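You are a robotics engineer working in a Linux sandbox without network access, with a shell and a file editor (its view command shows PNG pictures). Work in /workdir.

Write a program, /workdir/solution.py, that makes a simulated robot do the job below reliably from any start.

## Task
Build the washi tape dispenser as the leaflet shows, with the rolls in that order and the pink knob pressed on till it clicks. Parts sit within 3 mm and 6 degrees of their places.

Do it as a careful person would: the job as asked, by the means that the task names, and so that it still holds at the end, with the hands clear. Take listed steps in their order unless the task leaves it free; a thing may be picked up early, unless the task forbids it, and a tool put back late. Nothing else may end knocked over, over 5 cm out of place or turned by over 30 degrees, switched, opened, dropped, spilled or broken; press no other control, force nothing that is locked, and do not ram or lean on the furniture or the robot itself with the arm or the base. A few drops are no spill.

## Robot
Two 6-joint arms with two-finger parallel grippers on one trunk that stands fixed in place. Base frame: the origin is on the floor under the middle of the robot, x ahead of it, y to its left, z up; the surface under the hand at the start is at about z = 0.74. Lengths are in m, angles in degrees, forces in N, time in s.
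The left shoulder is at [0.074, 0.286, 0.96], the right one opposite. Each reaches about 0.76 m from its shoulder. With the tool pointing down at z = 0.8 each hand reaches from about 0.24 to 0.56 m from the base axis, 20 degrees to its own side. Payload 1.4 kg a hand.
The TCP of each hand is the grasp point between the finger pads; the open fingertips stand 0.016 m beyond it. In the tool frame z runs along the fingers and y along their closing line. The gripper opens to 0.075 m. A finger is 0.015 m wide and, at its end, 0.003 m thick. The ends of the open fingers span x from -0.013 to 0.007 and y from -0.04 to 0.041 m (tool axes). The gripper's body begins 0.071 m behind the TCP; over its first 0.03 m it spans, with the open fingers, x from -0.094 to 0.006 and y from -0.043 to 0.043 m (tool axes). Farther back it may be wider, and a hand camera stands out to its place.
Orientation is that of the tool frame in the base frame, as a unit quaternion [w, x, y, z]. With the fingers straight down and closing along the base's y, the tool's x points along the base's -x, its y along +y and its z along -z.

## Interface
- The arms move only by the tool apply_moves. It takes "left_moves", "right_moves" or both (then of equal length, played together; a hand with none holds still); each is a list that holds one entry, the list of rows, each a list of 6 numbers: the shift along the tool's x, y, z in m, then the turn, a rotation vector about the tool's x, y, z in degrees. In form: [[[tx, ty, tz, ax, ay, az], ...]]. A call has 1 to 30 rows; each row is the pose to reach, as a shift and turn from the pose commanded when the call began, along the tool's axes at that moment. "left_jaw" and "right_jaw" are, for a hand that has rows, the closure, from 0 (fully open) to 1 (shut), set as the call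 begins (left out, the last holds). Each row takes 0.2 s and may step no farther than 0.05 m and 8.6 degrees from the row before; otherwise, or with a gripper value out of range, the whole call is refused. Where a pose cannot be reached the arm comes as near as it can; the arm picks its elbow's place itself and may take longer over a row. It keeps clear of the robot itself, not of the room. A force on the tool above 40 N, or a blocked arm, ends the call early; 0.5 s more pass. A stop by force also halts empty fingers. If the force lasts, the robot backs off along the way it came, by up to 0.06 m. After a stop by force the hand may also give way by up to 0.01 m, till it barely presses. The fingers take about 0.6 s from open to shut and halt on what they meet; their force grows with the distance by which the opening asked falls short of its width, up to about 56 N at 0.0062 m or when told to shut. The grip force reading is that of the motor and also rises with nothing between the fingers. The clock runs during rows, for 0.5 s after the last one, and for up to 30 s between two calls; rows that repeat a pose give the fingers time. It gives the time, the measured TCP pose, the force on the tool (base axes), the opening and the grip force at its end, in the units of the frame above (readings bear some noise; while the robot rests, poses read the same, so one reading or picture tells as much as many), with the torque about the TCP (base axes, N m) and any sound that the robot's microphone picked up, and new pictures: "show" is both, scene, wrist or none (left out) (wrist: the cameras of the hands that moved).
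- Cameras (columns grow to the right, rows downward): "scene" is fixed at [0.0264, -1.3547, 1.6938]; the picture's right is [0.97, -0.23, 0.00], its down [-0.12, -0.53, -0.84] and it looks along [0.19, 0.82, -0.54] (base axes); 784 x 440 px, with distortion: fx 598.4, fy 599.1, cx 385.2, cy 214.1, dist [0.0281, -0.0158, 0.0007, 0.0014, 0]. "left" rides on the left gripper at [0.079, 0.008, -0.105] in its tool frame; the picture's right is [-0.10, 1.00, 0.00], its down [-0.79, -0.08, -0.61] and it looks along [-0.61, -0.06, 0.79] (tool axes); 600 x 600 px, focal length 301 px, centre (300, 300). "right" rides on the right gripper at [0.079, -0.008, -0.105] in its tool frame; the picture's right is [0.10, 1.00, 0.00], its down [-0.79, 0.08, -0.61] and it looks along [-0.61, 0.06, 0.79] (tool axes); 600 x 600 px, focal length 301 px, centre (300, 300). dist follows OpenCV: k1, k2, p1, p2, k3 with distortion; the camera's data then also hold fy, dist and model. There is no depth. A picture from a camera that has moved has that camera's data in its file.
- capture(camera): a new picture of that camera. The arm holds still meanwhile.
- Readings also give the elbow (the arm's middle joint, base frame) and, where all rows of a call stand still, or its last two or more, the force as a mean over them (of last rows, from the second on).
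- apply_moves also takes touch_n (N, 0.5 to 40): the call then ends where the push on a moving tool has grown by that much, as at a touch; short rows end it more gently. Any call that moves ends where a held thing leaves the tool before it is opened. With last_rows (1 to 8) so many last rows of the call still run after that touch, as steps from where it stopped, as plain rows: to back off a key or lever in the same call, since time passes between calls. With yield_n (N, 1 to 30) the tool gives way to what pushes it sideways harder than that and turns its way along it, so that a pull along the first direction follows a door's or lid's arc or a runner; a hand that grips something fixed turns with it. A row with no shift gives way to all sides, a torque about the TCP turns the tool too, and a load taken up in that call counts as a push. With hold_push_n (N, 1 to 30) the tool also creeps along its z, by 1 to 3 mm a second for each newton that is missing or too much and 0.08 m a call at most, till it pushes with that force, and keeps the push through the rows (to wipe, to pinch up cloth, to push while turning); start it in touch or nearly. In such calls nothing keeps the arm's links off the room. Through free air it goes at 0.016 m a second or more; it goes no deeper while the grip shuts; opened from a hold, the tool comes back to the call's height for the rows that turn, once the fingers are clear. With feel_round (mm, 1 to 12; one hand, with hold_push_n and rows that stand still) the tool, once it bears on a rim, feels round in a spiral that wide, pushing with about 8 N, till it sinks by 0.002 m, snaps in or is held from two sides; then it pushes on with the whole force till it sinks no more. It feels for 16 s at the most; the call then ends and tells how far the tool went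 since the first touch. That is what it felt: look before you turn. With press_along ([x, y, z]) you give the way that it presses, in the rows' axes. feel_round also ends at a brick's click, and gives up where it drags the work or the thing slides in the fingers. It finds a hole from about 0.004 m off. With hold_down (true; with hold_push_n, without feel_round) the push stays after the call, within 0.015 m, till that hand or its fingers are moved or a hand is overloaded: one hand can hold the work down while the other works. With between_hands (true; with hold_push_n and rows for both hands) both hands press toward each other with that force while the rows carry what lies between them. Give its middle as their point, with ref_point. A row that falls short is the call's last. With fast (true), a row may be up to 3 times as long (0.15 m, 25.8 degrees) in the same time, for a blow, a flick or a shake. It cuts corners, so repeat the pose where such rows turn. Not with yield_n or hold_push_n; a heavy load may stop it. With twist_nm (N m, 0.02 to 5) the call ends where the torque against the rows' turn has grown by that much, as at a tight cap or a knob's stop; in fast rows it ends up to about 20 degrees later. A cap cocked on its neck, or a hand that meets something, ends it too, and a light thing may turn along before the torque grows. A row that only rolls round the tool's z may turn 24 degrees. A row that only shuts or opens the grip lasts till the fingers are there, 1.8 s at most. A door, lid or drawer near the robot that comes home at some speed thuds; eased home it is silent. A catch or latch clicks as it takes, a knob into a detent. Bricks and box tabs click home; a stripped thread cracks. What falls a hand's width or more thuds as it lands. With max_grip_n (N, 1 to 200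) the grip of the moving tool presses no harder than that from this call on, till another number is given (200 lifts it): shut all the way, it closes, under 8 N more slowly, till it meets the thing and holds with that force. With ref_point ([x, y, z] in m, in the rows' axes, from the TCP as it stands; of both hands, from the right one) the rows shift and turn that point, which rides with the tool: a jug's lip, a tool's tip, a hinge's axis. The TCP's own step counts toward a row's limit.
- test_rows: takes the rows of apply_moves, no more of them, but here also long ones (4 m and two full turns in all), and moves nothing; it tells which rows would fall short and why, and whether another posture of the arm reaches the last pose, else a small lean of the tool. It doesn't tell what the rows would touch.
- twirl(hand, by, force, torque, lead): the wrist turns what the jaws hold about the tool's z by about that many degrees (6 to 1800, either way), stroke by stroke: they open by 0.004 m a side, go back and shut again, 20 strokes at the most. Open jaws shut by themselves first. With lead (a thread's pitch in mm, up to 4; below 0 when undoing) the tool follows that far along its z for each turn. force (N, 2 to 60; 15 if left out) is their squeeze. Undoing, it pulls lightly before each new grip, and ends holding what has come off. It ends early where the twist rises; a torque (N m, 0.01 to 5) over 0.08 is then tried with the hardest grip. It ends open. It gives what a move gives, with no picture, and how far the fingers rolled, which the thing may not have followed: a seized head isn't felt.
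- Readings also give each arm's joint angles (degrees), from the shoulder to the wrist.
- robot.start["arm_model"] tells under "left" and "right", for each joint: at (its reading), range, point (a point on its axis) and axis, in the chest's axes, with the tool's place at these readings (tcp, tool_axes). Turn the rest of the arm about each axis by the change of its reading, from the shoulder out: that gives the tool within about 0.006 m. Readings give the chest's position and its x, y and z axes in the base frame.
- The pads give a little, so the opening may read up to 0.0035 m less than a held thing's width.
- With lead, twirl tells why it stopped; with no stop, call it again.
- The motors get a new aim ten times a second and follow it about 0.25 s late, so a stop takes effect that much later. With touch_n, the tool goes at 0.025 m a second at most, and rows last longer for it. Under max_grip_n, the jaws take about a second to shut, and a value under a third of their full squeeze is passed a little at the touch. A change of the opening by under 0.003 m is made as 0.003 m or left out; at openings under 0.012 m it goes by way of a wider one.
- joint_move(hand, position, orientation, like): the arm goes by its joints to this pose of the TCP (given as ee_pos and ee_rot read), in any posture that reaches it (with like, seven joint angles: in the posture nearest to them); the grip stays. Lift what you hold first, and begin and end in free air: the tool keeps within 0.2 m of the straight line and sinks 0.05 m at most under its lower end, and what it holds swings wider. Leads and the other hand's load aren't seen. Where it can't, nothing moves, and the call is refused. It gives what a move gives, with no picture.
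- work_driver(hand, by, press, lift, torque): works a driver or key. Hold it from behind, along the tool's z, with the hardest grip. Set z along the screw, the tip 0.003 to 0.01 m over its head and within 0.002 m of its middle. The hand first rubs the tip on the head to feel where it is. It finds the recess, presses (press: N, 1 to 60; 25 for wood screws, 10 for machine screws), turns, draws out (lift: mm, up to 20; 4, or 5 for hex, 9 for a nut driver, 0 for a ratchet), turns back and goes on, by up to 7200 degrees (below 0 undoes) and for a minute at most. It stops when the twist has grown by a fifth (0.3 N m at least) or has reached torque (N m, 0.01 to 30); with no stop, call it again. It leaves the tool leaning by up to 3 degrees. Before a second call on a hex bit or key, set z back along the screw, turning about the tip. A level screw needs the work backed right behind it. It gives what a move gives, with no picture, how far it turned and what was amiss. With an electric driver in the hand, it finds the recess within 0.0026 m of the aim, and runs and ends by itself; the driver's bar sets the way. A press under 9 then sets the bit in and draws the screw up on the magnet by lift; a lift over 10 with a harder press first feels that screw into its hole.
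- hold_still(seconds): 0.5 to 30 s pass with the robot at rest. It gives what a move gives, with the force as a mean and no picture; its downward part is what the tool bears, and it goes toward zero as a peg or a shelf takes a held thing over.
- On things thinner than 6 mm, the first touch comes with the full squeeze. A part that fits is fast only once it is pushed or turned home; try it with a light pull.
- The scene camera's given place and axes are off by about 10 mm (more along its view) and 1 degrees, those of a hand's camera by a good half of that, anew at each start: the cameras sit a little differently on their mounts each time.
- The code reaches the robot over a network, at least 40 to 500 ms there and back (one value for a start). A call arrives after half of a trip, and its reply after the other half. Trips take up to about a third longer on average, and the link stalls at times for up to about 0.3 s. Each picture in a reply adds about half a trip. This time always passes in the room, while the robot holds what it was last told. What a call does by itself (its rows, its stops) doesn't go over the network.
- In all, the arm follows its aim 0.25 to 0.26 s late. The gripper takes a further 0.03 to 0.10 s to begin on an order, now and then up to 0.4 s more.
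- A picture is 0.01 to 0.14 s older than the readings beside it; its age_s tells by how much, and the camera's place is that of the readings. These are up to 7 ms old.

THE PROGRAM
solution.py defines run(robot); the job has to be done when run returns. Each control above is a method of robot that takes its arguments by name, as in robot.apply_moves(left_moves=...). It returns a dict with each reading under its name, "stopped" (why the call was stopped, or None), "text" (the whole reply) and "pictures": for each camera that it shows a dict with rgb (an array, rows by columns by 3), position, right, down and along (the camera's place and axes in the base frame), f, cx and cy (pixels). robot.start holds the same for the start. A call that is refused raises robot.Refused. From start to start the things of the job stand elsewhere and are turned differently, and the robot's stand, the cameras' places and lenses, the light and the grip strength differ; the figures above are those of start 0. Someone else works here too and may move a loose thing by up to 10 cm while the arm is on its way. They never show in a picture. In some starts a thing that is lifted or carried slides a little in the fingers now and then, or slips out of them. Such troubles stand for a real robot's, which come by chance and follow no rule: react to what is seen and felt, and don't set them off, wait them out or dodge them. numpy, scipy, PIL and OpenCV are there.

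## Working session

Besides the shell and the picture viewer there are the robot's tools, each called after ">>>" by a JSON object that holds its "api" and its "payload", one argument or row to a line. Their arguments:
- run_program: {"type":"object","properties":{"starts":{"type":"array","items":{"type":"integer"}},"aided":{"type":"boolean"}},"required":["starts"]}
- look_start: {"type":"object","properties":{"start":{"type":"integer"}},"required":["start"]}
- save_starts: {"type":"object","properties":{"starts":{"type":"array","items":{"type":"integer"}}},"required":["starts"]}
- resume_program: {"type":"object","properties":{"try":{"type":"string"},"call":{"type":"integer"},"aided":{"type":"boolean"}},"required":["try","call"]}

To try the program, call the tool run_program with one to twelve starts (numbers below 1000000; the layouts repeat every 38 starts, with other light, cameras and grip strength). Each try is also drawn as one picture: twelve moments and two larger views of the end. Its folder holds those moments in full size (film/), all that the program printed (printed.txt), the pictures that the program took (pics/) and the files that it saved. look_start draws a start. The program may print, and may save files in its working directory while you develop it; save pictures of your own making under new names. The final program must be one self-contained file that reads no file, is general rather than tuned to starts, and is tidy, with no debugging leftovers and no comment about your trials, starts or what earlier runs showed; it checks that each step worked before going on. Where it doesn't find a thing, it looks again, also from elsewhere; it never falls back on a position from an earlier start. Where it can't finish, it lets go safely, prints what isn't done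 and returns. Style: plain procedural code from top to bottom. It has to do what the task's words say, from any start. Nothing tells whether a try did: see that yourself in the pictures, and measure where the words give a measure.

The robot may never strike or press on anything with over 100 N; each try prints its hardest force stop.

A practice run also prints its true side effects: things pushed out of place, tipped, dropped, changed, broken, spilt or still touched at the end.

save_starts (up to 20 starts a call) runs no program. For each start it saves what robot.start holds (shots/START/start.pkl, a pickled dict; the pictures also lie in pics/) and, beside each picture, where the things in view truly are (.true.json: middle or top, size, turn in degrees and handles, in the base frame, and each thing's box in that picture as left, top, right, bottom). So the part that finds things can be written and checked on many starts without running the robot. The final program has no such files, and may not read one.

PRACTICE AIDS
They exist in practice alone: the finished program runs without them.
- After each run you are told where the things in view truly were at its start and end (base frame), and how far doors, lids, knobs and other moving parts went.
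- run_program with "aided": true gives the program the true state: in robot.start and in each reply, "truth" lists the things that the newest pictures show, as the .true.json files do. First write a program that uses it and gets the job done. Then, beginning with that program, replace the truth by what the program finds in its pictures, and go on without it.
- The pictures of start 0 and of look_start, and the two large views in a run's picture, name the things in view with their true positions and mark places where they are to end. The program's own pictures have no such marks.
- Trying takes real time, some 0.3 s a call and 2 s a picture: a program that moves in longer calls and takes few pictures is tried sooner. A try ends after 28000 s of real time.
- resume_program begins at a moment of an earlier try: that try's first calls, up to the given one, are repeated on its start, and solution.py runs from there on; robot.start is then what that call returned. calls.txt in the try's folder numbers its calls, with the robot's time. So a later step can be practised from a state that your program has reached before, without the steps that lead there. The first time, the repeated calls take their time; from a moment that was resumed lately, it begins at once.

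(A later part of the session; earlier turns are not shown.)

```bash
cd /workdir; cut -c1-220 runs/052_start271/log.txt | tail -150
```

```text
[348 836s 775r] base 0.85 [ 0.44  0.88 -0.13 -0.22 -0.06  0.18]
[349 838s 779r] dowel at 0 [-0.76 -1.93  1.   -0.24 -0.1  -0.21] [-0.6  0.5 -0.7]
[350 839s 781r] VIEW 95 right
[350 839s 781r] measure right cheek 0.9 0.87 0.97 [ 2.79 -0.5   0.06] [-0.7  -2.74 -0.67]
[350 839s 781r] peg 1.12 [-0.7  -2.74 -0.67]
[352 842s 785r] VIEW 96 left
[352 842s 785r] base 0.82 [-0.15  0.13  0.05  0.02  0.    0.03]
[353 844s 788r] dowel at 0 [-1.64 -2.16 -1.35 -0.1   0.26 -0.06] [ 2.2  0.7 -0.6]
[354 845s 790r] VIEW 97 right
[354 845s 790r] measure right cheek 0.85 0.87 0.94 [ 0.05 -0.3   0.17] [-0.89 -2.09 -0.78]
[354 845s 790r] peg 1.21 [-0.89 -2.09 -0.78]
[356 848s 795r] VIEW 98 left
[356 848s 795r] base 0.82 [ 0.18 -0.01  0.13  0.   -0.12 -0.  ]
[357 850s 798r] dowel at 0 [-1.81 -3.23 -1.65  0.04  0.08  0.1 ] [ 0.1  1.3 -0.7]
[358 852s 800r] VIEW 99 right
[358 852s 800r] measure right cheek 0.85 0.85 0.97 [ 0.05 -0.26  0.23] [-1.1  -2.22 -0.67]
[358 852s 800r] peg 1.21 [-1.1  -2.22 -0.67]
[360 855s 805r] VIEW 100 left
[360 855s 805r] base 0.81 [ 0.   -0.26  0.21 -0.03  0.06 -0.01]
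[361 857s 808r] dowel at 0 [-1.13 -4.8  -1.52 -0.2   0.36  0.43] [ 0.7  1.  -1.4]
[362 858s 810r] VIEW 101 right
[362 858s 810r] measure right cheek 0.77 0.8 0.96 [ 0.69 -0.56  0.46] [-0.77 -1.29 -1.01]
[362 858s 810r] peg 1.12 [-0.77 -1.29 -1.01]
[364 861s 817r] VIEW 102 left
[364 861s 817r] base 0.84 [ 0.43  0.69 -0.11 -0.26  0.07  0.07]
[365 863s 821r] dowel at 0 [-1.63 -5.18 -0.74  0.02  0.03 -0.41] [-0.7 -0.4 -0.7]
[366 864s 823r] VIEW 103 right
[366 864s 823r] measure right cheek 0.87 0.85 0.93 [ 5.53 -0.64  0.09] [-1.48 -4.92 -0.84]
[366 864s 823r] peg 0.99 [-1.48 -4.92 -0.84]
[368 868s 827r] VIEW 104 left
[368 868s 828r] base 0.89 [-0.45 -0.95  0.29  0.19 -0.05 -0.12]
[369 870s 830r] dowel at 0 [-2.85 -3.61 -1.63 -0.58  0.61  0.15] [-0.6  0.9 -2.1]
[370 871s 832r] VIEW 105 right
[370 871s 832r] measure right cheek 0.85 0.87 0.93 [ 5.47 -0.61  0.22] [-1.05 -3.98 -0.89]
[370 871s 832r] peg 1.0 [-1.05 -3.98 -0.89]
[372 874s 837r] VIEW 106 left
[372 874s 837r] base 0.83 [ 0.21  1.11 -0.56  0.22 -0.11  0.15]
[373 876s 840r] dowel at 0 [-1.51 -5.75 -0.27 -0.5   0.19 -0.11] [-0.4  0.4 -1. ]
[374 877s 843r] VIEW 107 right
[374 877s 843r] measure right cheek 0.78 0.83 0.93 [ 4.33 -0.67 -0.12] [-1.06 -4.03 -0.43]
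[374 877s 843r] peg 1.05 [-1.06 -4.03 -0.43]
[376 881s 849r] VIEW 108 left
[376 881s 849r] base 0.87 [-0.2  -0.39  0.01 -0.19  0.16 -0.09]
[377 882s 852r] dowel at 0 [-0.49 -5.54 -0.6  -0.69  0.11  1.01] [ 0.7 -0.3 -1.2]
[378 884s 853r] VIEW 109 right
[378 884s 854r] measure right cheek 0.81 0.83 0.88 [ 5.15 -0.86 -0.16] [-0.81 -4.15 -0.36]
[378 884s 854r] peg 1.03 [-0.81 -4.15 -0.36]
[380 887s 858r] VIEW 110 left
[380 887s 858r] base 0.89 [-0.01 -0.34  0.39  0.04 -0.16  0.12]
[381 889s 860r] dowel at 0 [-2.96 -2.71 -2.73  0.1   0.43 -0.83] [ 0.2  1.1 -0.7]
[382 890s 862r] VIEW 111 right
[382 890s 862r] measure right cheek 0.82 0.85 0.96 [ 6.48 -0.58  0.  ] [-1.1  -4.86 -0.6 ]
[382 890s 862r] peg 0.94 [-1.1  -4.86 -0.6 ]
[384 893s 866r] VIEW 112 left
[384 893s 866r] base 0.85 [-0.16  0.37 -0.13 -0.08  0.11 -0.04]
[385 895s 869r] dowel at 0 [-0.14 -5.21 -0.27  0.99 -0.28 -0.04] [-0.2  0.1 -1.3]
[386 897s 871r] VIEW 113 right
[386 897s 871r] measure right cheek 0.81 0.83 0.98 [ 0.48 -0.51 -0.06] [-0.77 -2.5  -1.09]
[386 897s 871r] peg 1.12 [-0.77 -2.5  -1.09]
[388 900s 876r] VIEW 114 left
[388 900s 876r] base 0.86 [ 0.04  0.22  0.16 -0.03  0.1  -0.08]
[389 902s 879r] dowel at 0 [-0.85 -4.66  0.03 -1.1   0.09 -0.09] [0.1 0.5 0. ]
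[390 903s 881r] VIEW 115 right
[390 903s 881r] measure right cheek 0.8 0.87 0.95 [ 5.21 -0.68  0.22] [-0.98 -5.09 -0.68]
[390 903s 881r] peg 0.99 [-0.98 -5.09 -0.68]
[392 906s 886r] VIEW 116 left
[392 906s 886r] base 0.87 [ 0.06  0.06 -0.12  0.01 -0.07  0.02]
[393 908s 890r] dowel at 0 [-0.7  -5.01  0.57 -1.14  0.49  0.64] [ 0.6  0.7 -0.6]
[394 910s 892r] VIEW 117 right
[394 910s 892r] measure right cheek 0.81 0.86 0.9 [ 5.91 -0.61  0.19] [-1.01 -5.33 -0.55]
[394 910s 892r] peg 0.98 [-1.01 -5.33 -0.55]
[396 913s 897r] VIEW 118 left
[396 913s 897r] base 0.86 [ 0.39  0.06 -0.03  0.01  0.01  0.05]
[397 915s 900r] dowel at 0 [-1.62 -4.09  0.35 -1.09  0.18 -0.75] [-1.6  0.  -0.5]
[398 916s 902r] VIEW 119 right
[398 916s 902r] measure right cheek 0.85 0.87 0.92 [ 4.86 -0.54  0.15] [-1.57 -4.88 -0.63]
[398 916s 902r] peg 1.06 [-1.57 -4.88 -0.63]
[400 919s 906r] VIEW 120 left
[400 919s 906r] base 0.79 [-0.33  0.18 -0.29  0.22 -0.05  0.06]
[401 922s 909r] dowel at 0 [-0.82 -3.99 -1.59  0.62  0.23  0.61] [ 1.6  1.8 -0.9]
[402 923s 910r] VIEW 121 right
[402 923s 910r] measure right cheek 0.86 0.86 0.95 [ 3.38 -0.51 -0.01] [-0.9  -4.36 -0.34]
[402 923s 910r] peg 1.06 [-0.9  -4.36 -0.34]
[404 926s 915r] VIEW 122 left
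[404 926s 915r] base 0.82 [-0.06 -0.43  0.14 -0.06 -0.11 -0.02]
[405 928s 917r] dowel at 0 [-0.35 -5.04 -0.65  1.03 -0.11 -0.59] [ 0.6 -0.4 -0.7]
[406 929s 919r] VIEW 123 right
[406 929s 919r] measure right cheek 0.8 0.8 0.97 [ 0.46 -0.36 -0.12] [-0.73 -1.8  -0.77]
[406 929s 919r] peg 1.2 [-0.73 -1.8  -0.77]
[408 932s 923r] VIEW 124 left
[408 932s 923r] base 0.83 [-0.07  0.18 -0.18 -0.04  0.06 -0.02]
[408 932s 923r] FAILED the dowel does not go through the right cheek
[418 963s 959r] VIEW 125 left
[418 963s 959r] grip dowel 0.27 [ 0.1  -0.87 -0.6  -0.21  0.15 -0.47]
[418 963s 959r] grip wide dowel 0.37 [ 1.88  0.1  -3.33  0.04  0.07  0.09]
[419 965s 962r] set down [ 1.62 -3.42 16.66 -0.89 -0.65  0.06]
[419 965s 962r] FAILED something lies where the dowel was to be set down
[426 976s 974r] VIEW 126 left
[426 976s 974r] grip dowel 0.41 [ 0.32 -0.77 -1.6  -0.04  0.07 -0.1 ]
[426 976s 974r] grip wide dowel 0.46 [ 1.88 -1.16 -4.09 -0.1   0.35 -0.22]
[427 979s 977r] set down [-1.63 -4.64 16.17 -1.88  1.02 -0.26]
[427 979s 977r] FAILED something lies where the dowel was to be set down
[433 991s 993r] VIEW 127 left
[433 991s 993r] grip dowel 0.29 [-0.69 -2.04 -1.36 -0.49  0.39 -1.07]
[433 991s 993r] grip wide dowel 0.4 [ 4.3   0.55  3.66 -0.09 -1.92 -0.2 ]
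[434 993s 996r] set down [13.8  -4.18 12.44 -1.52 -2.46  0.19]
[434 993s 996r] FAILED something lies where the dowel was to be set down
[440 1004s 1012r] VIEW 128 left
[440 1004s 1012r] grip dowel 0.26 [-0.3  -0.57 -0.31 -0.18  0.2  -0.39]
[440 1004s 1012r] grip wide dowel 0.35 [ 3.47 -0.44 -4.83 -0.14  0.44 -0.3 ]
[441 1007s 1016r] set down [19.24 14.84 14.36  3.33 -4.02  0.31]
[441 1007s 1016r] FAILED something lies where the dowel was to be set down
[449 1023s 1043r] VIEW 129 left
[449 1023s 1043r] grip dowel 0.29 [-0.09 -1.2  -0.26 -0.32 -0.04 -0.69]
[449 1023s 1043r] grip wide dowel 0.28 [ 0.39 -1.17 -0.89 -0.3  -0.05 -0.65]
[450 1025s 1045r] set down [-1.79 -0.01 11.98  0.19  0.23 -0.19]
[450 1025s 1045r] FAILED something lies where the dowel was to be set down
[456 1034s 1062r] VIEW 130 left
[456 1034s 1062r] grip dowel 0.4 [-0.77 -0.4   0.54 -0.13 -0.3  -0.28]
[456 1034s 1062r] grip wide dowel 0.37 [-0.54 -0.17  0.48 -0.06 -0.98 -0.13]
[457 1036s 1065r] set down [ 2.77 -8.97 12.71 -1.5  -0.9  -0.4 ]
[457 1036s 1065r] FAILED something lies where the dowel was to be set down
[460 1039s 1071r] FAILED there is no room to set the dowel down
[463 1043s 1077r] FAILED there is no room to set the dowel down
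[465 1043s 1079r] FAILED there is no room to set the dowel down
[467 1043s 1082r] FAILED there is no room to set the dowel down
[469 1043s 1085r] FAILED there is no room to set the dowel down
[471 1043s 1088r] FAILED there is no room to set the dowel down
[473 1043s 1091r] FAILED there is no room to set the dowel down
[475 1043s 1093r] FAILED there is no room to set the dowel down
[478 1061s 1099r] FAILED there is no room to set the dowel down
[480 1061s 1103r] FAILED there is no room to set the dowel down
[482 1061s 1106r] FAILED there is no room to set the dowel down
[484 1061s 1109r] FAILED there is no room to set the dowel down
[486 1061s 1112r] FAILED there is no room to set the dowel down
[488 1061s 1115r] FAILED there is no room to set the dowel down
[490 1061s 1118r] FAILED there is no room to set the dowel down
[492 1061s 1121r] FAILED there is no room to set the dowel down
[494 1061s 1124r] FAILED there is no room to set the dowel down
[496 1061s 1126r] FAILED there is no room to set the dowel down
[498 1061s 1129r] FAILED there is no room to set the dowel down
[500 1061s 1131r] FAILED there is no room to set the dowel down
[502 1061s 1134r] FAILED there is no room to set the dowel down
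[504 1061s 1137r] FAILED there is no room to set the dowel down
[506 1061s 1139r] FAILED there is no room to set the dowel down
[508 1061s 1141r] FAILED there is no room to set the dowel down
[510 1061s 1143r] FAILED there is no room to set the dowel down
[510 1061s 1143r] GAVE UP there is no room to set the dowel down
[512 1061s 1146r] FAILED there is no room to set the dowel down
[512 1061s 1146r] FAILED there is no room to set the dowel down
```

```bash
cd /workdir; cat src/h_hands.py
```

```text
# ---------------------------------------------------------------- picking and placing

SEARCH = np.array([(0, 0), (0, 1), (0, 0), (0, -1), (1.5, 0.5), (-1.5, 0.5), (0, 2.5), (0, 0), (2.5, 1), (-2.5, 1),
                   (0, -2.5), (0, 4), (2, 3), (-2, 3), (2, -2), (-2, -2)]) * MM
KNOB_WAY = ((19, 6, 12), (14, 6, 12), (5, 6, 12), (4, -6, 12), (2, -3, 0), (1, 0, 0))  # mm out, mm up and degrees of tilt


def close_views(robot, hand, point, count):
    """Views of a point from unlike sides, each with the point clear of the fingers."""
    turns = products(rz(np.arange(-80, 81, 20)), ry(-np.arange(-30, 61, 10)) @ DOWN)
    tools = shift(*point) @ products(turns, shift(z=[-0.13, -0.2]))
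    q = angles_for(hand, tools)
    able = (leeway(hand, q) > 4) & (tools[:, 2, 3] > BOARD_TOP + 0.11)
    if able.any():
        able[able] = arm_clearance(hand, q[able], arms[hand]["width"], obstacles(hand), load_of(hand)) > 0.02
    tools, cost = tools[able], (0.3 * reach_cost(hand, tools, UP) + 3 * tools[:, 2, 2] + 8 * distance(tools, shift(*point)))[able]
    views = []
    for _ in range(count if able.any() else 0):
        target = tools[cost.argmin()]
        cost = cost + 3 * np.exp(-distance(tools @ arms[hand]["mount"], target @ arms[hand]["mount"]) / 0.08)
        views.append(look_from(robot, hand, target))
    return [view for view in views if view is not None]


def nearest_hands(T):
    return sorted(HANDS, key=lambda hand: (held_by(hand) is not None, -SIDE[hand] * (T - where("base"))[1, 3]))


def agreed(views, name, T):
    """A pose near T that suits several views, and how sure that is."""
    for view in views + views[:1]:
        fitted, sureness = measure(view, name, T, (6, 6, 6, 8, 8, 8), search=True)
        T = fitted if sureness > 0.3 else T
    return np.mean(sorted(measure(view, name, T, (1.5, 1.5, 1.5, 1, 1, 1))[1] for view in views)[-2:]), T


def pin_down(robot, hand, name, T):
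    """Looks closely around the pose T for a part, however it lies. Returns those views; its pose is noted if it shows."""
    what = things[name]["kind"]
    views = close_views(robot, hand, np.r_[T[:2, 3], BOARD_TOP], 3)
    best_sureness = 0.55
    for stage in range(3 if len(views) > 1 else 0):
        if stage == 0:
            candidates = [T, where("base") @ GOALS[name]]
        else:
            rests, heights = (what["rests"], [0]) if stage == 1 else (what["rests"] + what["leans"], [0, 0.016, 0.03, 0.055])
            candidates = [U for _, U in sightings(views, name, rests, heights)[:6]]
        for sureness, U in [agreed(views, name, U) for U in candidates]:
            log("agreed", name, stage, sureness, dp(U))
            if sureness > best_sureness:
                best_sureness, things[name]["pose"] = sureness, U
        if best_sureness > 0.75:
            break
    return views


def find(robot, name):
    """Searches for a part that is not where it was: near that place first, then all over the table."""
    thing = things[name]
    for hand in nearest_hands(thing["last"]):
        park(robot, OTHER[hand])
        set_jaw(robot, hand, FULL_OPENING)
        views = pin_down(robot, hand, name, thing["last"])
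        if thing["pose"] is None:
            views += overviews(robot, hand)
            for _, T in sightings(views, name, thing["kind"]["rests"] + thing["kind"]["leans"])[:2]:
                if thing["pose"] is None:
                    pin_down(robot, hand, name, T)
        if thing["pose"] is not None:
            return
    raise Failed(f"the {name} is not in sight")


def assembly():
    """The names and solids of the base and of the cheeks in it."""
    cheeks = [name for name in ("left cheek", "right cheek") if things[name]["on"] == "base"]
    return ["base"] + cheeks, BASE["solids"] + [moved(body, GOALS[name][:3, 3]) for name in cheeks for body in CHEEK["solids"]]


def see_base(view):
    """Measures where the base stands, by its own edges and those of the cheeks in it."""
    names, solids = assembly()
    others = surroundings(view, *names)
    T, share = fit(view, solids, where("base"), others, (3, 3, 2, 1, 1, 1.5), reaches=(10, 5, 3))
    log("base", share, dp(inv(where("base")) @ T))
    if share < 0.78:
        far, far_share = fit(view, solids, where("base"), others, (8, 8, 3, 1, 1, 4), reaches=(26, 18, 10, 5, 3))
        log("base wide", far_share, dp(inv(where("base")) @ far))
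        if far_share > share + 0.05:
            T, share = far, far_share
    things["base"]["seen"] = share > 0.45
    if not things["base"]["seen"]:
        raise Failed("the base is not where it was")
    record("base", T)


def find_base_again(robot):
    """Searches for the base around its last place."""
    names, solids = assembly()
    last, steps = where("base"), np.arange(-0.11, 0.111, 0.003)
    candidates = products(shift(*np.meshgrid(steps, steps)).reshape(-1, 4, 4) @ last, rz(np.arange(-30, 31, 3)))
    for hand in nearest_hands(last):
        park(robot, OTHER[hand])
        for view in close_views(robot, hand, last[:3, 3], 3):
            record("base", last)
            record("base", best_of(view, solids, last, candidates, surroundings(view, *names)))
            try:
                return see_base(view)
            except Failed:
                record("base", last)
    raise Failed("the base is not in sight")


def see_grip(view, name, least_share=0.6):
    """Measures how a part sits in the fingers; False if that does not show. A large slip has to suit the picture better."""
    hand, solids, others = view["hand"], things[name]["kind"]["solids"], surroundings(view, name)
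    T, share = fit(view, solids, where(name), others, (1.5, 0.7, 1.5, 1, 3, 1), tool(hand), (4, 3))
    log("grip", name, share, dp(inv(tool(hand)) @ T @ inv(things[name]["pose"])))
    if share < 0.9:
        slipped, wide_share = fit(view, solids, where(name), others, (6, 0.7, 6, 1, 12, 1), tool(hand), (22, 16, 10, 5, 3))
        log("grip wide", name, wide_share, dp(inv(tool(hand)) @ slipped @ inv(things[name]["pose"])))
        if wide_share > share + 0.08:
            T, share = slipped, wide_share
    if share > least_share:
        record(name, T, hand)
    return share > least_share


def inspect(robot, hand, name, near):
    """Holds a part before the bare board, close to the pose near, and measures how it sits in the fingers."""
    arm, grip, scene = arms[hand], things[name]["pose"], obstacles(hand)
    steps = np.arange(-0.12, 0.121, 0.03)
    tools = products(shift(*np.meshgrid(steps, steps, (0, 0.03))).reshape(-1, 4, 4) @ near @ inv(grip), ry([0, 12]))
    tools = tools[leeway(hand, angles_for(hand, tools)) > 1]
    tools = tools[arm_clearance(hand, angles_for(hand, tools), arm["width"], scene, load_of(hand)) > 0.012]
    margin = 0.02 * np.c_[np.cos(np.arange(60)), np.sin(np.arange(60)), np.zeros(60)]
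    sights = carry(inv(arm["mount"]) @ grip, things[name]["kind"]["inner"][:60]) + margin
    sights /= np.linalg.norm(sights, axis=1, keepdims=True)
    merits = []
    for T in tools:
        camera = T @ arm["mount"]
        bare = abs(cast(scene[2:], camera[:3, 3], sights @ camera[:3, :3].T)[1] - np.log(SLATE)).max(1) < 0.01
        merits.append(bare.mean() - np.linalg.norm(unpose(inv(T @ grip) @ near) * [1.2, 1.2, 1.2, 0.3, 0.3, 0.3]))
    if merits:
        travel(robot, hand, tools[np.argmax(merits)])
    see_grip(snap(robot, hand), name)


def measure_loose(view, name):
    """Like measure, for a part on the table. If it is not plain to see at its place, the ground around is searched."""
    expected, spread, steps = where(name), (5, 5, 1.5, 4, 4, 5), np.arange(-24, 25, 2) * MM
    T, sureness = measure(view, name, expected, spread, search=True)
    if sureness < 0.7:
        around = products(shift(*np.meshgrid(steps, steps)), about(shift(*expected[:3, 3]), rz([-6, -3, 0, 3, 6])) @ expected)
        start = best_of(view, things[name]["kind"]["solids"], expected, around, surroundings(view, name))
        far, far_sureness = measure(view, name, start, spread)
        if far_sureness > sureness + 0.1:
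            return far, far_sureness
    return T, sureness


def look_before_grasp(robot, hand, name, hold):
    """Brings the open fingers over a part and measures where it is."""
    set_jaw(robot, hand, hold["opening"])
    planned = where(name)
    for _ in range(3):
        expected = where(name)
        travel(robot, hand, shift(*hold["retreat"]) @ expected @ hold["tool"])
        view = snap(robot, hand)
        T, sureness = measure_loose(view, name)
        if sureness < 0.5:
            lose(name)
            raise Failed(f"the {name} is not where it was")
        record(name, T)
        other_way = turned_round(view, name, T)
        if other_way is not None:
            record(name, other_way)
            raise Failed(f"the {name} lies the other way round")
        if distance(T, planned) > 0.02:
            raise Failed(f"the {name} has moved")
        if distance(T, expected) < 5 * MM:
            return


def pick(robot, hand, name, hold):
    park(robot, OTHER[hand])
    things[name]["tried"].append((hand, hold["key"]))
    look_before_grasp(robot, hand, name, hold)
    target = where(name) @ hold["tool"]
    slide(robot, hand, target, pace=0.2)
    settle(robot, hand, target, 1.6 * MM, 2)
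    log("at grasp", dp(inv(target) @ tool(hand)))
    if distance(target, tool(hand)) > 7 * MM:
        raise Failed(f"the fingers do not get round the {name}")
    set_jaw(robot, hand, 0, things[name]["kind"]["squeeze"])
    width = arms[hand]["width"]
    log("width", width / MM, hold["width"] / MM)
    least, most = (hold["width"] - 8 * MM, hold["opening"] - 2 * MM) if "aligned" in hold else (hold["width"] - 5 * MM, hold["width"] + 3 * MM)
    if not least < width < most:
        lose(name)
        raise Failed(f"the fingers missed the {name}")
    x, _, z, _, pitch, _ = unpose(inv(tool(hand)) @ target)
    things[name].update(on=hand, width=min(width, hold["width"]), pose=pose([x, 0, z, 0, pitch, 0]) @ inv(hold["tool"]))
    draw_off(robot, hand)
    slide(robot, hand, shift(*hold["retreat"]) @ tool(hand))
    if "aligned" in hold and arms[hand]["width"] < hold["width"] + 2 * MM:
        things[name]["pose"] = pose([x, 0, z, 0, pitch, 0]) @ inv(hold["aligned"])


def offset(name):
    """How far a part is from its goal, along the base's axes."""
    return (inv(where("base")) @ where(name) - GOALS[name])[:3, 3]


def draw_off(robot, hand):
    """If the hand has the dowel or the knob part of the way on, it draws it off along the axle."""
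    name = held_by(hand)
    if name in ("dowel", "knob"):
        x, y, z = offset(name)
        out = things[name]["kind"]["approach"][1]
        if np.hypot(x, z) < 0.015 and -0.3 < y / out < 0.97:
            slide(robot, hand, shift(*where("base")[:3, :3] @ [0, out - y, 0]) @ tool(hand), pace=0.2)


def present_hold(hand):
    return dict(tool=inv(things[held_by(hand)]["pose"]), width=arms[hand]["width"])


def carrying_pose(hand, name, T, approach, play):
    """The part's pose, alike to T by symmetry, at which the hand that has it is most at ease."""
    return best_hold(hand, name, T, present_hold(hand), approach, play) @ things[name]["pose"]


def bring_to(robot, hand, name, T, move=slide, **options):
    return move(robot, hand, T @ inv(things[name]["pose"]), **options)


def let_go(robot, hand, name, play, on=None):
    """Opens the fingers by some play and lifts the hand away."""
    record(name, where(name), on)
    set_jaw(robot, hand, arms[hand]["width"] + play)
    slide(robot, hand, shift(*way_out(name, tool(hand))) @ tool(hand))


def set_down(robot, hand, name, place):
    T = carrying_pose(hand, name, place, UP, PLAY)
    if T[2, 3] > BOARD_TOP + 0.03:
        inspect(robot, hand, name, shift(z=0.03) @ T)
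    bring_to(robot, hand, name, shift(z=0.015) @ T, come_down)
    see_grip(snap(robot, hand), name)
    bring_to(robot, hand, name, shift(z=-MM) @ T, pace=0.12)
    log("set down", dp(inv(shift(*T[:3, 3])) @ where(name) @ inv(T) @ shift(*T[:3, 3])))
    if (where(name) - T)[2, 3] > 8 * MM:
        fixtures.append((BUMP, shift(*T[:2, 3], BOARD_TOP)))
        raise Failed(f"something lies where the {name} was to be set down")
    let_go(robot, hand, name, PLAY)


def put_away(robot, hand):
    name = held_by(hand)
    set_down(robot, hand, name, parking_place(hand, name, present_hold(hand)))


def entry(name, end, aside):
    """A part's way into its place, in the base's frame: one end of its foot goes in first and finds the end wall."""
    axis, half, foot, depth, tilt = things[name]["kind"]["tenon"]
    along, across = np.eye(3)[axis] * end, np.eye(3)[1 - axis]
    edge = shift(*(half * along + [0, 0, foot]))
    sunk, past = depth - min(2 * half * np.sin(tilt * DEG) + MM, 6 * MM), (1.5, 4.5)[axis]
    stages = np.array([(1, -2.5, depth + 5 * MM), (1, -2.5, sunk), (1, past, sunk - MM), (0.5, 0.7 * past, sunk / 2 - 2.5 * MM), (0, 0, -4 * MM)])
    steps = [stages[0]] + [step for a, b, n in zip(stages, stages[1:], (5, 4, 3, 3)) for step in np.linspace(a, b, n + 1)[1:]]
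    return np.array([shift(*(along * inward * MM * bool(tilt) + across * aside + [0, 0, height])) @ GOALS[name] @ edge
                     @ pose(np.r_[0, 0, 0, np.cross([0, 0, 1], along) * lean * tilt * DEG]) @ inv(edge) for lean, inward, height in steps])


def is_seated(name):
    """Whether a part stands in its mortise, pocket or slot."""
    X = inv(where("base")) @ where(name)
    return np.linalg.norm(offset(name)) < 3.5 * MM and abs(X[1, 1]) > 0.988 and (name in ROLLS or X[2, 2] > 0.988)


def is_down(view, name):
    """Whether a held part has gone into its place: by the readings or, as it may have slid, by the picture."""
    at_goal, as_held = [measure(view, name, T, (1, 1, 1, 2, 2, 2))[1] for T in (where("base") @ GOALS[name], where(name))]
    return offset(name)[2] < 4 * MM or at_goal > max(0.6, as_held + 0.05)


def seat(robot, hand, name):
    """Lowers a part into its mortise, pocket or slot."""
    goal = where("base") @ GOALS[name]
    spin = inv(goal) @ carrying_pose(hand, name, goal, UP, 3 * MM)

    def tools(poses):
        return where("base") @ poses @ spin @ inv(things[name]["pose"])

    end = min((1, -1), key=lambda end: reach_cost(hand, tools(entry(name, end, 0)[0]), UP))
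    for aside in np.array([0, 0, 0.5, -0.5, 0, 1, -1]) * MM:
        inspect(robot, hand, name, shift(z=0.012) @ where("base") @ entry(name, end, 0)[0] @ spin)
        come_down(robot, hand, shift(z=0.008) @ tools(entry(name, end, 0)[0]))
        view = snap(robot, hand)
        see_base(view)
        see_grip(view, name, 0.8)
        way = tools(entry(name, end, aside))
        follow(robot, hand, angles_for(hand, np.concatenate([way[:1], way])))
        view = snap(robot, hand)
        see_base(view)
        log("down", name, aside / MM, offset(name) / MM, arms[hand]["force"])
        if is_down(view, name):
            break
        slide(robot, hand, shift(z=0.012) @ way[0])
    else:
        raise Failed(f"the {name} does not go in")
    let_go(robot, hand, name, 4 * MM if name in ROLLS else 11 * MM, "base")
    things[name]["pose"] = GOALS[name]
    view = snap(robot, hand)
    see_base(view)
    T, sureness = measure(view, name, where(name), (1, 1, 2, 3, 3, 3))
    log("seated", name, sureness, dp(inv(where(name)) @ T))
    record(name, T)
    if sureness < 0.28 or not is_seated(name):
        lose(name)
        raise Failed(f"the {name} is not in its place")
    things[name].update(on="base", pose=GOALS[name])


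def axle_pose(out, x=0.0, z=0.0):
    """The dowel's pose in the base's frame, so far out of its place; its tip is off by x and z at the right cheek."""
    hole = shift(AXLE_X, CHEEK_Y, AXLE_Z)
    return hole @ turn(2, x / (2 * CHEEK_Y)) @ turn(0, -z / (2 * CHEEK_Y)) @ inv(hole) @ shift(y=out) @ GOALS["dowel"]


def peg_shows(view):
    """Whether the dowel's peg stands well out of the right cheek: it is a brighter red than what lies on both sides of it."""
    cheek, _ = measure(view, "right cheek", where("right cheek"), (0.5, 4, 0.7, 7, 0.7, 1), search=True)
    X = inv(view["camera"]) @ cheek
    x, _, z = inv(X)[:3, 3]
    spots = np.array([(across + k, y, 4.2) for across in (-8, 0, 8) for k in (-1, 0, 1) for y in (-12, -12.5, -13)]) * MM
    one_side, peg, other_side = sample(view["image"], pixels(view, carry(X @ turn(1, np.arctan2(x, z)), spots)))[:, 0].reshape(3, -1).mean(1)
    log("peg", peg / max(one_side, other_side), (cheek - where("right cheek"))[:3, 3] / MM)
    return peg > 1.25 * max(one_side, other_side)


def thread(robot, hand, name):
    """Pushes the dowel through the cheeks and rolls. Where it sticks, it is drawn back and aimed a little aside.

    The right cheek gives way to a light push, so the right hand's camera watches the dowel come through it.
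    """
    goal = where("base") @ GOALS[name]
    spin = inv(goal) @ carrying_pose(hand, name, goal, DOWEL["approach"], 3 * MM)

    def tool_for(out, x=0.0, z=0.0):
        return where("base") @ (shift(x, 0, z) @ axle_pose(out) if out > 0.13 else axle_pose(out, x, z)) @ spin @ inv(things[name]["pose"])

    inspect(robot, hand, name, shift(z=0.02) @ where("base") @ axle_pose(0.18) @ spin)
    travel(robot, hand, tool_for(0.18))
    view = snap(robot, hand)
    see_base(view)
    see_grip(view, name)
    slide(robot, hand, tool_for(0.175))
    for out in (0.16, 0.142, 0.11, 0.08, 0.05, 0.026, 0.014):
        for x, z in SEARCH:
            slide(robot, hand, tool_for(out, x, z), pace=0.2)
            view = snap(robot, hand)
            see_base(view)
            if out > 0.15:
                see_grip(view, name)
            log("dowel at", out, dp(inv(where("base") @ GOALS[name] @ spin) @ where(name)), arms[hand]["force"])
            if offset(name)[1] < out + 3.5 * MM:
                break
            slide(robot, hand, tool_for(offset(name)[1] + 0.008), pace=0.2)
        else:
            raise Failed("the dowel does not go through")
    beside = where("base") @ shift(0, -0.03, 0.015) @ GOALS["knob"]
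    travel(robot, "right", best_hold("right", "knob", beside, KNOB_GRASPS[5], (0, 0, 0)))
    for k, (x, z) in enumerate(SEARCH):
        slide(robot, hand, tool_for(-min(k + 1, 6) * MM, x, z + 0.5 * MM), pace=0.2)
        log("dowel at", 0, dp(inv(where("base") @ GOALS[name] @ spin) @ where(name)), arms[hand]["force"])
        if peg_shows(snap(robot, "right")):
            break
        slide(robot, hand, tool_for(0.016), pace=0.2)
        see_base(snap(robot, hand))
    else:
        raise Failed("the dowel does not go through the right cheek")
    let_go(robot, hand, name, 11 * MM, "base")
    things[name]["pose"] = GOALS[name]


def back_dowel(robot):
    """The left hand takes the dowel by its head and holds it home, to bear the push on the knob."""
    holds = [hold for hold in DOWEL["grasps"] if hold["final"]]
    costs, _ = hold_costs("left", dict(DOWEL, grasps=holds), where("dowel")[None], room("dowel"), UP, PLAY)
    hold = holds[np.argmin(costs[0] + [hold["cost"] for hold in holds])]
    set_jaw(robot, "left", hold["width"] + PLAY)
    travel(robot, "left", shift(*UP) @ best_hold("left", "dowel", where("dowel"), hold))
    view = snap(robot, "left")
    see_base(view)
    T, sureness = measure(view, "dowel", where("dowel"), (0.7, 5, 0.7, 0.5, 0.1, 0.5), search=True)
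    out = max(0, (T - where("dowel"))[1, 3]) * (sureness > 0.4)
    home = best_hold("left", "dowel", where("dowel"), hold)
    slide(robot, "left", shift(y=out) @ home)
    settle(robot, "left", shift(y=out) @ home, MM)
    set_jaw(robot, "left", 0, DOWEL["squeeze"])
    if abs(arms["left"]["width"] - hold["width"]) > 4 * MM:
        raise Failed("the fingers missed the dowel's head")
    if out > 2 * MM:
        slide(robot, "left", home, pace=0.1)


def push_together(robot, rests, force):
    """From their aims at rest, both hands push toward each other along the dowel. False if they were stopped."""
    aims, T = {}, where("dowel")
    for hand, arm in arms.items():
        levers = ((tool_at(hand, arm["q"] + 1e-5 * np.eye(6)) - tool(hand)) @ inv(tool(hand)) @ T)[:, :3, 3] / 1e-5
        aims[hand] = rests[hand] + levers @ T[:3, :3] @ [0, -SIDE[hand], -0.1] * force / STIFFNESS
    steps = min(28, 3 + int(max(abs(aims[hand] - arms[hand]["aim"]).max() for hand in HANDS) / DEG))
    shares = np.minimum(np.arange(1, steps + 3) / steps, 1)[:, None]
    reply = robot.apply_moves(**{hand + "_moves": rows_to(hand, arm["aim"] + shares * (aims[hand] - arm["aim"])) for hand, arm in arms.items()})
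    note(reply)
    for hand, arm in arms.items():
        arm["aim"] = aims[hand]
        log_reply(hand, reply)
        if reply["stopped"]:
            take_aim(robot, hand)
    return not reply["stopped"]


def press(robot, hand, name):
    """Brings the knob onto the dowel's peg and presses it on till it clicks.

    Tilted, the knob wipes down over the peg's tip till the tip drops into its hole. Then it is set straight.
    """
    goal = where("base") @ GOALS[name]
    spin = inv(goal) @ carrying_pose(hand, name, goal, KNOB["approach"], 3 * MM)
    mouth = GOALS[name] @ shift(y=8.75 * MM)

    def tool_for(x, out, z, tilt):
        return where("base") @ shift(x * MM, -out * MM, z * MM) @ about(mouth, rx(-tilt)) @ GOALS[name] @ spin @ inv(things[name]["pose"])

    inspect(robot, hand, name, shift(0, -0.03, 0.02) @ goal @ spin)
    come_down(robot, hand, tool_for(0, 27, 0, 0))
    back_dowel(robot)
    backing = tool("left")
    sounds.clear()
    for k, aside in enumerate((0, 0, -2, 2, -3.5, 3.5)):
        slide(robot, hand, tool_for(0, 24, 0, 0), pace=0.3)
        view = snap(robot, hand)
        see_base(view)
        if not peg_shows(view) and k > 0:
            record("dowel", where("dowel"))
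            raise Failed("the dowel is not home")
        if not see_grip(view, name, 0.55) and k > 0:
            raise Failed("the knob has turned in the fingers")
        way = angles_for(hand, np.array([tool_for(aside, *stage) for stage in KNOB_WAY]))
        follow(robot, hand, way[:2], pace=0.3)
        follow(robot, hand, way[2:], pace=0.05)
        _, y, z = offset(name)
        log("peck", aside, offset(name) / MM, (tool("left") - backing)[1, 3] / MM)
        if np.hypot(min(0, y - (tool("left") - backing)[1, 3]), 1.5 * z) < 6.2 * MM:
            rests = {side: arms[side]["aim"] for side in HANDS}
            for force in range(8, 33, 4):
                if not push_together(robot, rests, force) or clicked():
                    break
                log("push", force, offset(name) / MM, arms["left"]["force"], arms["right"]["force"])
            push_together(robot, rests, 0)
        if clicked():
            break
    else:
        raise Failed("the knob does not click on")
    let_go(robot, hand, name, PLAY, "base")
    things[name]["pose"] = GOALS[name]
    lift_clear(robot, "left")


def clicked():
    return any("snap" in sound or "click" in sound for sound in sounds)


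# ---------------------------------------------------------------- the job

def lift_clear(robot, hand):
    """Raises a hand that is down among the things or close to the trunk. Fingers shut on what they do not carry open first."""
    arm = arms[hand]
    take_aim(robot, hand)
    cramped = arm_clearance(hand, arm["q"], arm["width"], fixtures[:1]) < 0.01
    if cramped or tool(hand)[2, 3] < BOARD_TOP + 0.09:
        if arm["squeeze"] > 3 and not held_by(hand):
            set_jaw(robot, hand, arm["width"] + 8 * MM)
        draw_off(robot, hand)
        for way in (shift(0.03 * cramped, 0, 0.035) @ tool(hand), tool(hand) @ shift(z=-0.035)):
            if leeway(hand, angles_for(hand, way)) > -2:
                return slide(robot, hand, way)


def recover(robot):
    """After a failed step: frees the hands and makes sure of the base."""
    for hand in sorted(HANDS, key=lambda hand: held_by(hand) is None):
        lift_clear(robot, hand)
    if not things["base"]["seen"]:
        find_base_again(robot)
    for hand in HANDS:
        if held_by(hand):
            park(robot, OTHER[hand])
            put_away(robot, hand)


def advance(robot, name):
    """Takes a part, or an earlier one that has left its place, to its place or a step nearer to it."""
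    name = next(key for key in GOALS if key == name or things[key]["on"] != "base")
    lost = [key for key in GOALS if things[key]["pose"] is None]
    part = (lost or in_the_way(name) or [name])[0]
    if lost:
        find(robot, part)
        if "tenon" in things[part]["kind"] and is_seated(part):
            things[part].update(on="base", pose=GOALS[part])
        return
    hand, hold, stop = plan(part) or leaning_plan(part)
    pick(robot, hand, part, hold)
    if part != name or "aligned" in hold:
        put_away(robot, hand)
    elif stop is not None:
        set_down(robot, hand, part, stop)
    else:
        {"dowel": thread, "knob": press}.get(name, seat)(robot, hand, name)


def install(robot, name):
    trouble = None
    for _ in range(32):
        try:
            if trouble:
                recover(robot)
            trouble = None
            advance(robot, name)
        except (Failed, robot.Refused) as why:
            log("FAILED", why)
            trouble = why
        if things[name]["on"] == "base" and not trouble:
            return dump_state()
    raise Failed(trouble or f"the {name} does not get to its place")


def withdraw(robot):
    """Sets down what the hands still hold and parks them."""
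    for step in (lift_clear, put_away, put_away, park):
        for hand in HANDS:
            try:
                if step is not put_away or held_by(hand):
                    step(robot, hand)
            except (Failed, robot.Refused) as why:
                log("FAILED", why)
                continue


def run(robot):
    begin(robot)
    try:
        survey(robot)
        dump_state()
        for name in GOALS:
            install(robot, name)
    except (Failed, robot.Refused) as why:
        log("GAVE UP", why)
        print(f"Stopped, as {why}. Not in place:", ", ".join(name for name in GOALS if things[name]["on"] != "base"))
    withdraw(robot)
```

```bash
cd /workdir; cut -c1-200 runs/052_start271/log.txt | grep -n -v VIEW | awk -F: '$1>0' | sed -n '/dowel/,$p' | grep -v "^$" | sed -n '1,400p' | grep -n "\[3[0-4][0-9] " | cut -d: -f3- | head -70; cat src/c_parts.py
```

```text
[300 744s 674r] width 14.7 15.0
[304 751s 683r] grip purple 0.65 [-0.1  -0.34 -0.14 -0.35  0.02 -0.18]
[304 751s 683r] grip wide purple 0.79 [ 0.26 -0.45  0.21 -0.36  2.02  0.36]
[307 758s 689r] base 0.89 [-0.08  1.15 -0.24 -0.18  0.44  0.06]
[307 758s 689r] grip purple 0.59 [-1.23  0.03 -0.1   0.3   0.01 -0.28]
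[307 758s 690r] grip wide purple 0.66 [-3.6  -0.02 -0.54  0.34  5.22 -0.2 ]
[309 764s 697r] base 0.89 [-0.51 -0.74 -0.13 -0.07 -0.02 -0.09]
[309 764s 697r] down purple 0.0 [ 0.23  0.34 -0.75] [-0.4  0.3  1.3]
[309 764s 697r] measure purple 0.51 1.0 0.35 [ 0.69 -0.03 -0.76] [-0.71  0.52 -0.14]
[309 764s 697r] measure purple 0.49 1.0 0.38 [ 1.04 -0.05 -1.34] [-0.36  0.16  0.16]
[312 768s 702r] base 0.92 [0.43 0.25 0.39 0.16 0.01 0.11]
[312 768s 702r] measure purple 0.56 1.0 0.52 [-1.36  0.04  1.59] [-0.07  0.16 -0.44]
[312 768s 702r] seated purple 0.56 [-0.08  0.15 -0.44 -1.36 -0.02  1.59]
[312 768s 702r] STATE 312
[312 768s 703r] plan dowel left 0 0.2 5.98 None
[315 776s 707r] measure dowel 0.79 1.0 0.98 [-0.97  1.    0.55] [ 0.71 -4.45 -2.61]
[317 779s 709r] measure dowel 0.8 1.0 0.99 [-0.38 -0.02  0.06] [ 0.17 -2.99 -1.55]
[319 782s 710r] at grasp [ 0.57 -1.02  0.69  0.03  0.02 -0.1 ]
[320 785s 712r] width 27.7 28.6
[323 793s 719r] grip dowel 0.64 [-0.51 -1.54  1.83 -0.27 -0.63 -0.59]
[323 793s 719r] grip wide dowel 0.77 [-4.19 -1.31  3.72 -0.21 -0.42 -0.44]
[325 797s 723r] base 0.88 [-3.02  1.86 -0.19  0.2  -0.    0.25]
[325 797s 723r] grip dowel 0.69 [ 0.14  0.11 -0.3   0.04 -0.01  0.08]
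[325 797s 723r] grip wide dowel 0.7 [ 0.52  0.12 -1.34  0.03  0.38  0.07]
[328 801s 727r] base 0.92 [-0.31  0.24 -0.4   0.22  0.19 -0.26]
[328 801s 727r] grip dowel 0.71 [ 0.11  0.07 -0.25 -0.    0.1  -0.  ]
[328 801s 727r] grip wide dowel 0.71 [ 0.19  0.02 -0.44 -0.01  0.15 -0.03]
[328 801s 727r] dowel at 0.16 [ -1.25 160.21  -0.98  -0.12  -0.46   0.21] [ 0.2  1.2 -0.2]
[330 804s 731r] base 0.96 [ 0.22  0.46  0.31  0.09 -0.12 -0.07]
[330 804s 731r] dowel at 0.14 [ -1.5  141.73  -1.81  -0.19   0.32   0.09] [ 0.4  0.3 -0.6]
[332 807s 736r] base 0.87 [1.   4.87 0.62 0.42 0.25 0.02]
[332 807s 736r] dowel at 0.11 [ -1.31 106.84  -3.45  -0.18  -0.3   -0.1 ] [ 1.7  0.2 -1. ]
[334 810s 740r] base 0.64 [ 0.17 -1.95  1.27  0.9   0.41 -0.59]
[334 810s 740r] base wide 0.63 [ 0.73  2.92  2.13  0.97  0.55 -0.65]
[334 810s 740r] dowel at 0.08 [-2.25 83.1  -4.45 -0.88 -0.22  0.42] [-0.5  0.1 -0.8]
[336 814s 745r] base 0.67 [-0.19 -5.27 -2.49 -1.54 -0.66  0.49]
[336 814s 745r] base wide 0.68 [-0.27 -5.52 -2.58 -1.58 -0.62  0.46]
[336 814s 745r] dowel at 0.05 [ 0.2  57.08  1.87  2.44  0.87 -0.31] [ 0.4  1.5 -0.2]
[339 819s 752r] base 0.8 [ 0.97  0.36  0.57  0.59 -2.17  0.58]
[339 819s 752r] dowel at 0.05 [-1.2  51.09 -4.53 -0.4   2.17 -0.61] [ 0.8  0.  -1.1]
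[341 822s 757r] base 0.78 [-0.74 -0.46 -0.48 -0.75  2.11 -0.5 ]
[341 822s 757r] dowel at 0.03 [-3.98 26.8  -0.28  1.15 -1.81  0.35] [ 0.8  0.8 -0.9]
[343 825s 762r] base 0.8 [-0.27 -0.43  0.11 -0.04  0.2  -0.12]
[343 825s 762r] dowel at 0.01 [-2.1  14.83 -1.97  0.43  0.31  0.23] [ 0.  -0.5 -0.5]
[345 832s 769r] dowel at 0 [-0.32 -0.93 -2.65 -0.04  0.06 -0.05] [-2.7 -0.7 -0.3]
[346 833s 771r] measure right cheek 0.87 0.86 0.97 [-0.11 -0.4   0.31] [-0.21 -0.75 -0.49]
[346 833s 771r] peg 1.25 [-0.21 -0.75 -0.49]
[348 836s 775r] base 0.85 [ 0.44  0.88 -0.13 -0.22 -0.06  0.18]
[349 838s 779r] dowel at 0 [-0.76 -1.93  1.   -0.24 -0.1  -0.21] [-0.6  0.5 -0.7]


# ---------------------------------------------------------------- the parts
# Each has its own frame, with the axes that it has in the finished dispenser: x ahead, y left, z up.

ROLL_COLOURS = dict(red=(150, 41, 38), orange=(190, 95, 39), yellow=(186, 152, 44),
                    green=(60, 109, 53), blue=(60, 97, 152), purple=(92, 54, 117))
PINK = (180, 71, 113)
AXLE_X, AXLE_Z, POCKET_PITCH, CHEEK_Y, SLOT_X, FLOOR_Z = 14.1 * MM, 38.4 * MM, 21 * MM, 73 * MM, -33.05 * MM, 3.8 * MM
SPINS = ry(np.arange(0, 360, 15))
UP = (0, 0, 0.035)


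def grasp(frame, width, depth, cost, final=True):
    """Tool pose with the fingertips reaching depth past the frame's origin. Only a final grasp suits the part's goal."""
    return dict(tool=frame @ shift(0.5 * MM, 0, (depth - 16) * MM), width=width * MM, cost=cost, final=final)


def grasps_across(diameter, tip_y, tilts, final=()):
    """Grasps of a drum across its diameter from its -y end; the lowest fingertip corner stays short of tip_y."""
    found = []
    for tilt in tilts:
        corner = 3 * np.cos(tilt * DEG) + 6 * abs(np.sin(tilt * DEG))
        frame = shift(y=(tip_y - corner) * MM) @ rx(-90) @ ry(-tilt)
        found.append(grasp(frame, diameter, 3, abs(tilt - 10) / 60, tilt in final))
    return found


def spare(holds, T, cost, **changes):
    """The same grasps elsewhere on the part, for bringing it into a better position."""
    return [dict(hold, tool=T @ hold["tool"], cost=cost, final=False, **changes) for hold in holds]


def kind(solids, colour, rests, leans=(), **more):
    """All that is known of a kind of part.

    rests: the poses and yaws in which it may lie about. leans: its turns when it has fallen against something.
    stands: how it may be set down for a new grasp. approach: where it comes to its goal from.
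    tenon: the axis along its foot, half the foot's length, the foot's z, its depth and its tilt at entry.
    """
    points = skin(solids, 8 * MM)
    inner = np.random.default_rng(0).uniform(points.min(0), points.max(0), (3000, 3))
    within = [np.all([outside(body, inner) < -1.2 * MM] + [outside(hole, inner) > 2 * MM for hole in body["holes"]], 0)
              for body in solids]
    yaws = np.arange(0, 360, 30 if np.ptp(points) < 0.08 else 6)
    leans = [(shift(z=-carry(T, points)[:, 2].min()) @ T, yaws) for T in leans]
    return dict(solids=solids, colour=colour, rests=rests, leans=leans, skin=points, inner=inner[np.any(within, 0)][:240],
                hollow=colour in ROLL_COLOURS.values(), approach=UP, hands=HANDS) | more


BASE = kind(
    [solid(box((-50, 50), (-92, 92), (0, 15.8)), WALNUT, box((-40.4, -25.7), (-65.4, 65.4), (3.8, 15.8)),
           *[box((-1.3, 29.5), (y - 5.35, y + 5.35), (3.8, 15.8)) for y in (-73, 73)])]
    + [solid(box(xs, (-64.8, 64.8), (15.8, 25)), WALNUT) for xs in ((-11.7, -5.7), (33.9, 39.9))]
    + [solid(box((-5.7, 33.9), (y - 2, y + 2), (15.8, 27.3)), WALNUT) for y in range(-63, 64, 21)],
    WALNUT, [])

CHEEK = kind(
    [solid(box((-26, 26), (-5, 5), (-22.5, 19.5)), WOOD, drum(10.5, -5, 5)),
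     solid(box((-15, 15), (-5, 5), (-33.5, -22.5)), WOOD)],
    WOOD, [(shift(z=34 * MM), range(0, 180, 10)), (shift(z=5 * MM) @ rx(90), range(0, 360, 15))],
    leans=[*rx([30, 65, 115, 150, 180]), *ry([-25, 25]) @ rx(90), ry(90)],
    symmetries=rz([0, 180]), squeeze=45, tenon=(0, 15 * MM, -33.5 * MM, 11 * MM, 9),
    grasps=[grasp(shift(x=-12 * MM * np.sin(t * DEG), z=10 * MM) @ ry(-t) @ DOWN, 10, 8, abs(t - 20) / 60) for t in (-15, 0, 12, 22, 32, 40, 46, 52)]
    + [grasp(shift(y=-2 * s * MM, z=-4 * MM) @ rx(-90 * s) @ rz(90) @ ry(-t), 52, 3 - abs(t) / 12, 1, False)
       for s in (1, -1) for t in (-35, 0, 30, 45, 54)]
    + [grasp(ry(t) @ shift(z=18 * MM) @ DOWN, 10, 5, 2, False) for t in (-135, -90, -45, 45, 90, 135, 180)],
    stands=[(shift(z=5 * MM) @ rx(90), range(0, 360, 45)), (shift(z=33.5 * MM), range(0, 180, 30))])

ROLLS = {name: kind(
    [solid(drum(22.5, -7.5, 7.5), colour, drum(16.1, -7.5, 7.5)), solid(drum(16.1, -7.5, 7.5), WHITE, drum(14.4, -7.5, 7.5))],
    colour, [(shift(z=7.5 * MM) @ rx(-90), [0]), (shift(z=22.5 * MM), range(0, 180, 15))], leans=rx([-70, -45, -20]),
    symmetries=products(SPINS, rz([0, 180])), squeeze=20, tenon=(0, 0, -22.5 * MM, 11.5 * MM, 0),
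    grasps=grasps_across(45, 4.5, (-35, -15, 0, 15, 30, 40, 45, 50, 54)) + [grasp(shift(z=22.5 * MM) @ DOWN, 15, 9, 0)]
    + spare(grasps_across(45, 3, (-30, 0, 25, 40)), shift(z=18.5 * MM), 3, width=11 * MM)
    + spare(grasps_across(45, 6, (75, 90, 110)), shift(), 1),
    stands=[(shift(z=7.5 * MM) @ rx(-90), [0]), (shift(z=22.5 * MM), range(0, 180, 30))])
    for name, colour in ROLL_COLOURS.items()}

DOWEL = kind(
    [solid(drum(*size), WOOD) for size in ((14.3, 75, 92.5), (9.8, -77, 75), (9.8, -81.3, -77, 2), (4.2, -90.5, -81.3), (4.2, -92.5, -90.5, 0.9))],
    WOOD, [(shift(z=21 * MM), range(0, 360, 4)), (shift(z=12 * MM) @ rx(1.5), range(0, 360, 4))], leans=rx([-22, -10, 10, 22]),
    symmetries=SPINS, squeeze=56, approach=(0, 0.18, 0), hands=["left"],
    grasps=[grasp(shift(y=y * MM) @ rx(-t) @ rz(-90) @ DOWN, 28.6, 5, abs(t - 33) / 10) for t, y in ((25, 91), (33, 89), (42, 88))]
    + [grasp(shift(y=y * MM) @ rx(-t) @ rz(-90) @ DOWN, 19.6, 5, 2, False) for y in (-45, 0, 45) for t in (-25, 0, 35)],
    stands=[(shift(z=12 * MM) @ rx(1.5), range(0, 360, 45))])

KNOB_GRASPS = grasps_across(28.5, 5, (-35, -15, 0, 15, 30, 40, 45, 50, 54), (40, 45, 50, 54))
KNOB = kind(
    [solid(drum(14.25, -8.75, 8.75), PINK)],
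    PINK, [(shift(z=8.75 * MM) @ rx(-90), [0]), (shift(z=14.25 * MM), range(0, 180, 15))], leans=rx([-65, -30]),
    symmetries=SPINS, squeeze=56, approach=(0, -0.03, 0), hands=["right"],
    grasps=KNOB_GRASPS + spare(KNOB_GRASPS[::2], rz(180), 0.5) + spare(grasps_across(28.5, 6, (90,)), shift(), 0.5),
    stands=[(shift(z=8.75 * MM) @ rx(-90), [0]), (shift(z=14.25 * MM), range(0, 360, 30))])

BAR_BODY = solid(box((-7, 7), (-65, 65), (-14, 14)), WHITE)
BAR_RIDGE = hull([(x, y, z) for y in (-65, 65) for x, z in ((-2.9, 14), (2.9, 14), (0, 19.5))])
LYING_BAR = [BAR_BODY, solid(BAR_RIDGE, 0.75 * np.array(WHITE))]
BAR = kind(
    [BAR_BODY, dict(solid(BAR_RIDGE, WHITE), shaded=False)],
    WHITE, [(shift(z=14 * MM), range(0, 180, 5)), (shift(z=7 * MM) @ ry(90), range(0, 360, 5))],
    leans=[ry(50), ry(130), rx(13), *rx([-13, 13]) @ ry(90)],
    symmetries=rz([0, 180]), squeeze=45, tenon=(1, 65 * MM, -14 * MM, 12 * MM, 4),
    grasps=[grasp(shift(y=y * MM, z=9 * MM) @ rx(-t) @ rz(-90) @ DOWN, 14, 5, abs(y) / 50 + abs(t) / 60)
            for y in (-55, -30, 0, 30, 55) for t in (-30, -15, 0, 15, 30, 45, 50, 55)]
    + [grasp(shift(-1 * MM, y * MM, 2.7 * MM) @ ry(90) @ rz(90 * s) @ ry(-t), 33.5, 5, 1, False)
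       for y in (0, -40, 40) for s in (1, -1) for t in (-30, -15, 0, 20, 40)],
    stands=[(shift(z=14 * MM), range(0, 180, 30)), (shift(z=7 * MM) @ ry(90), range(0, 360, 60)), (shift(z=65 * MM) @ rx(90), range(0, 360, 45))])

GOALS = {"left cheek": shift(AXLE_X, CHEEK_Y, AXLE_Z), "right cheek": shift(AXLE_X, -CHEEK_Y, AXLE_Z),
         **{name: shift(AXLE_X, (2.5 - k) * POCKET_PITCH, AXLE_Z) for k, name in enumerate(ROLLS)},
         "dowel": shift(AXLE_X, 3 * MM, AXLE_Z), "knob": shift(AXLE_X, -87.1 * MM, AXLE_Z), "bar": shift(SLOT_X, 0, 17.8 * MM)}

AXLE_WAY = [solid(box((-12, 40), (-150, 310), (20, 80)), BLACK)]
KNOB_ROOM = AXLE_WAY + [solid(box((-55, 70), (-275, -92), (20, 80)), BLACK)]
HAND_ROOM = KNOB_ROOM + [solid(box((-160, 120), (-150, 150), (0, 80)), BLACK)]
CHEEK_HOLDER = [solid(box((-30, 30), (-15, 15), (-34.5, -22.5)), (60, 68, 80))]
BUMP = [solid(box((-25, 25), (-25, 25), (0, 8)), SLATE)]
DOWEL_RESTS = [solid(box((-16, 16), (y - 6, y + 6), (-21, -6)), (50, 56, 66)) for y in (-50, 50)]
```

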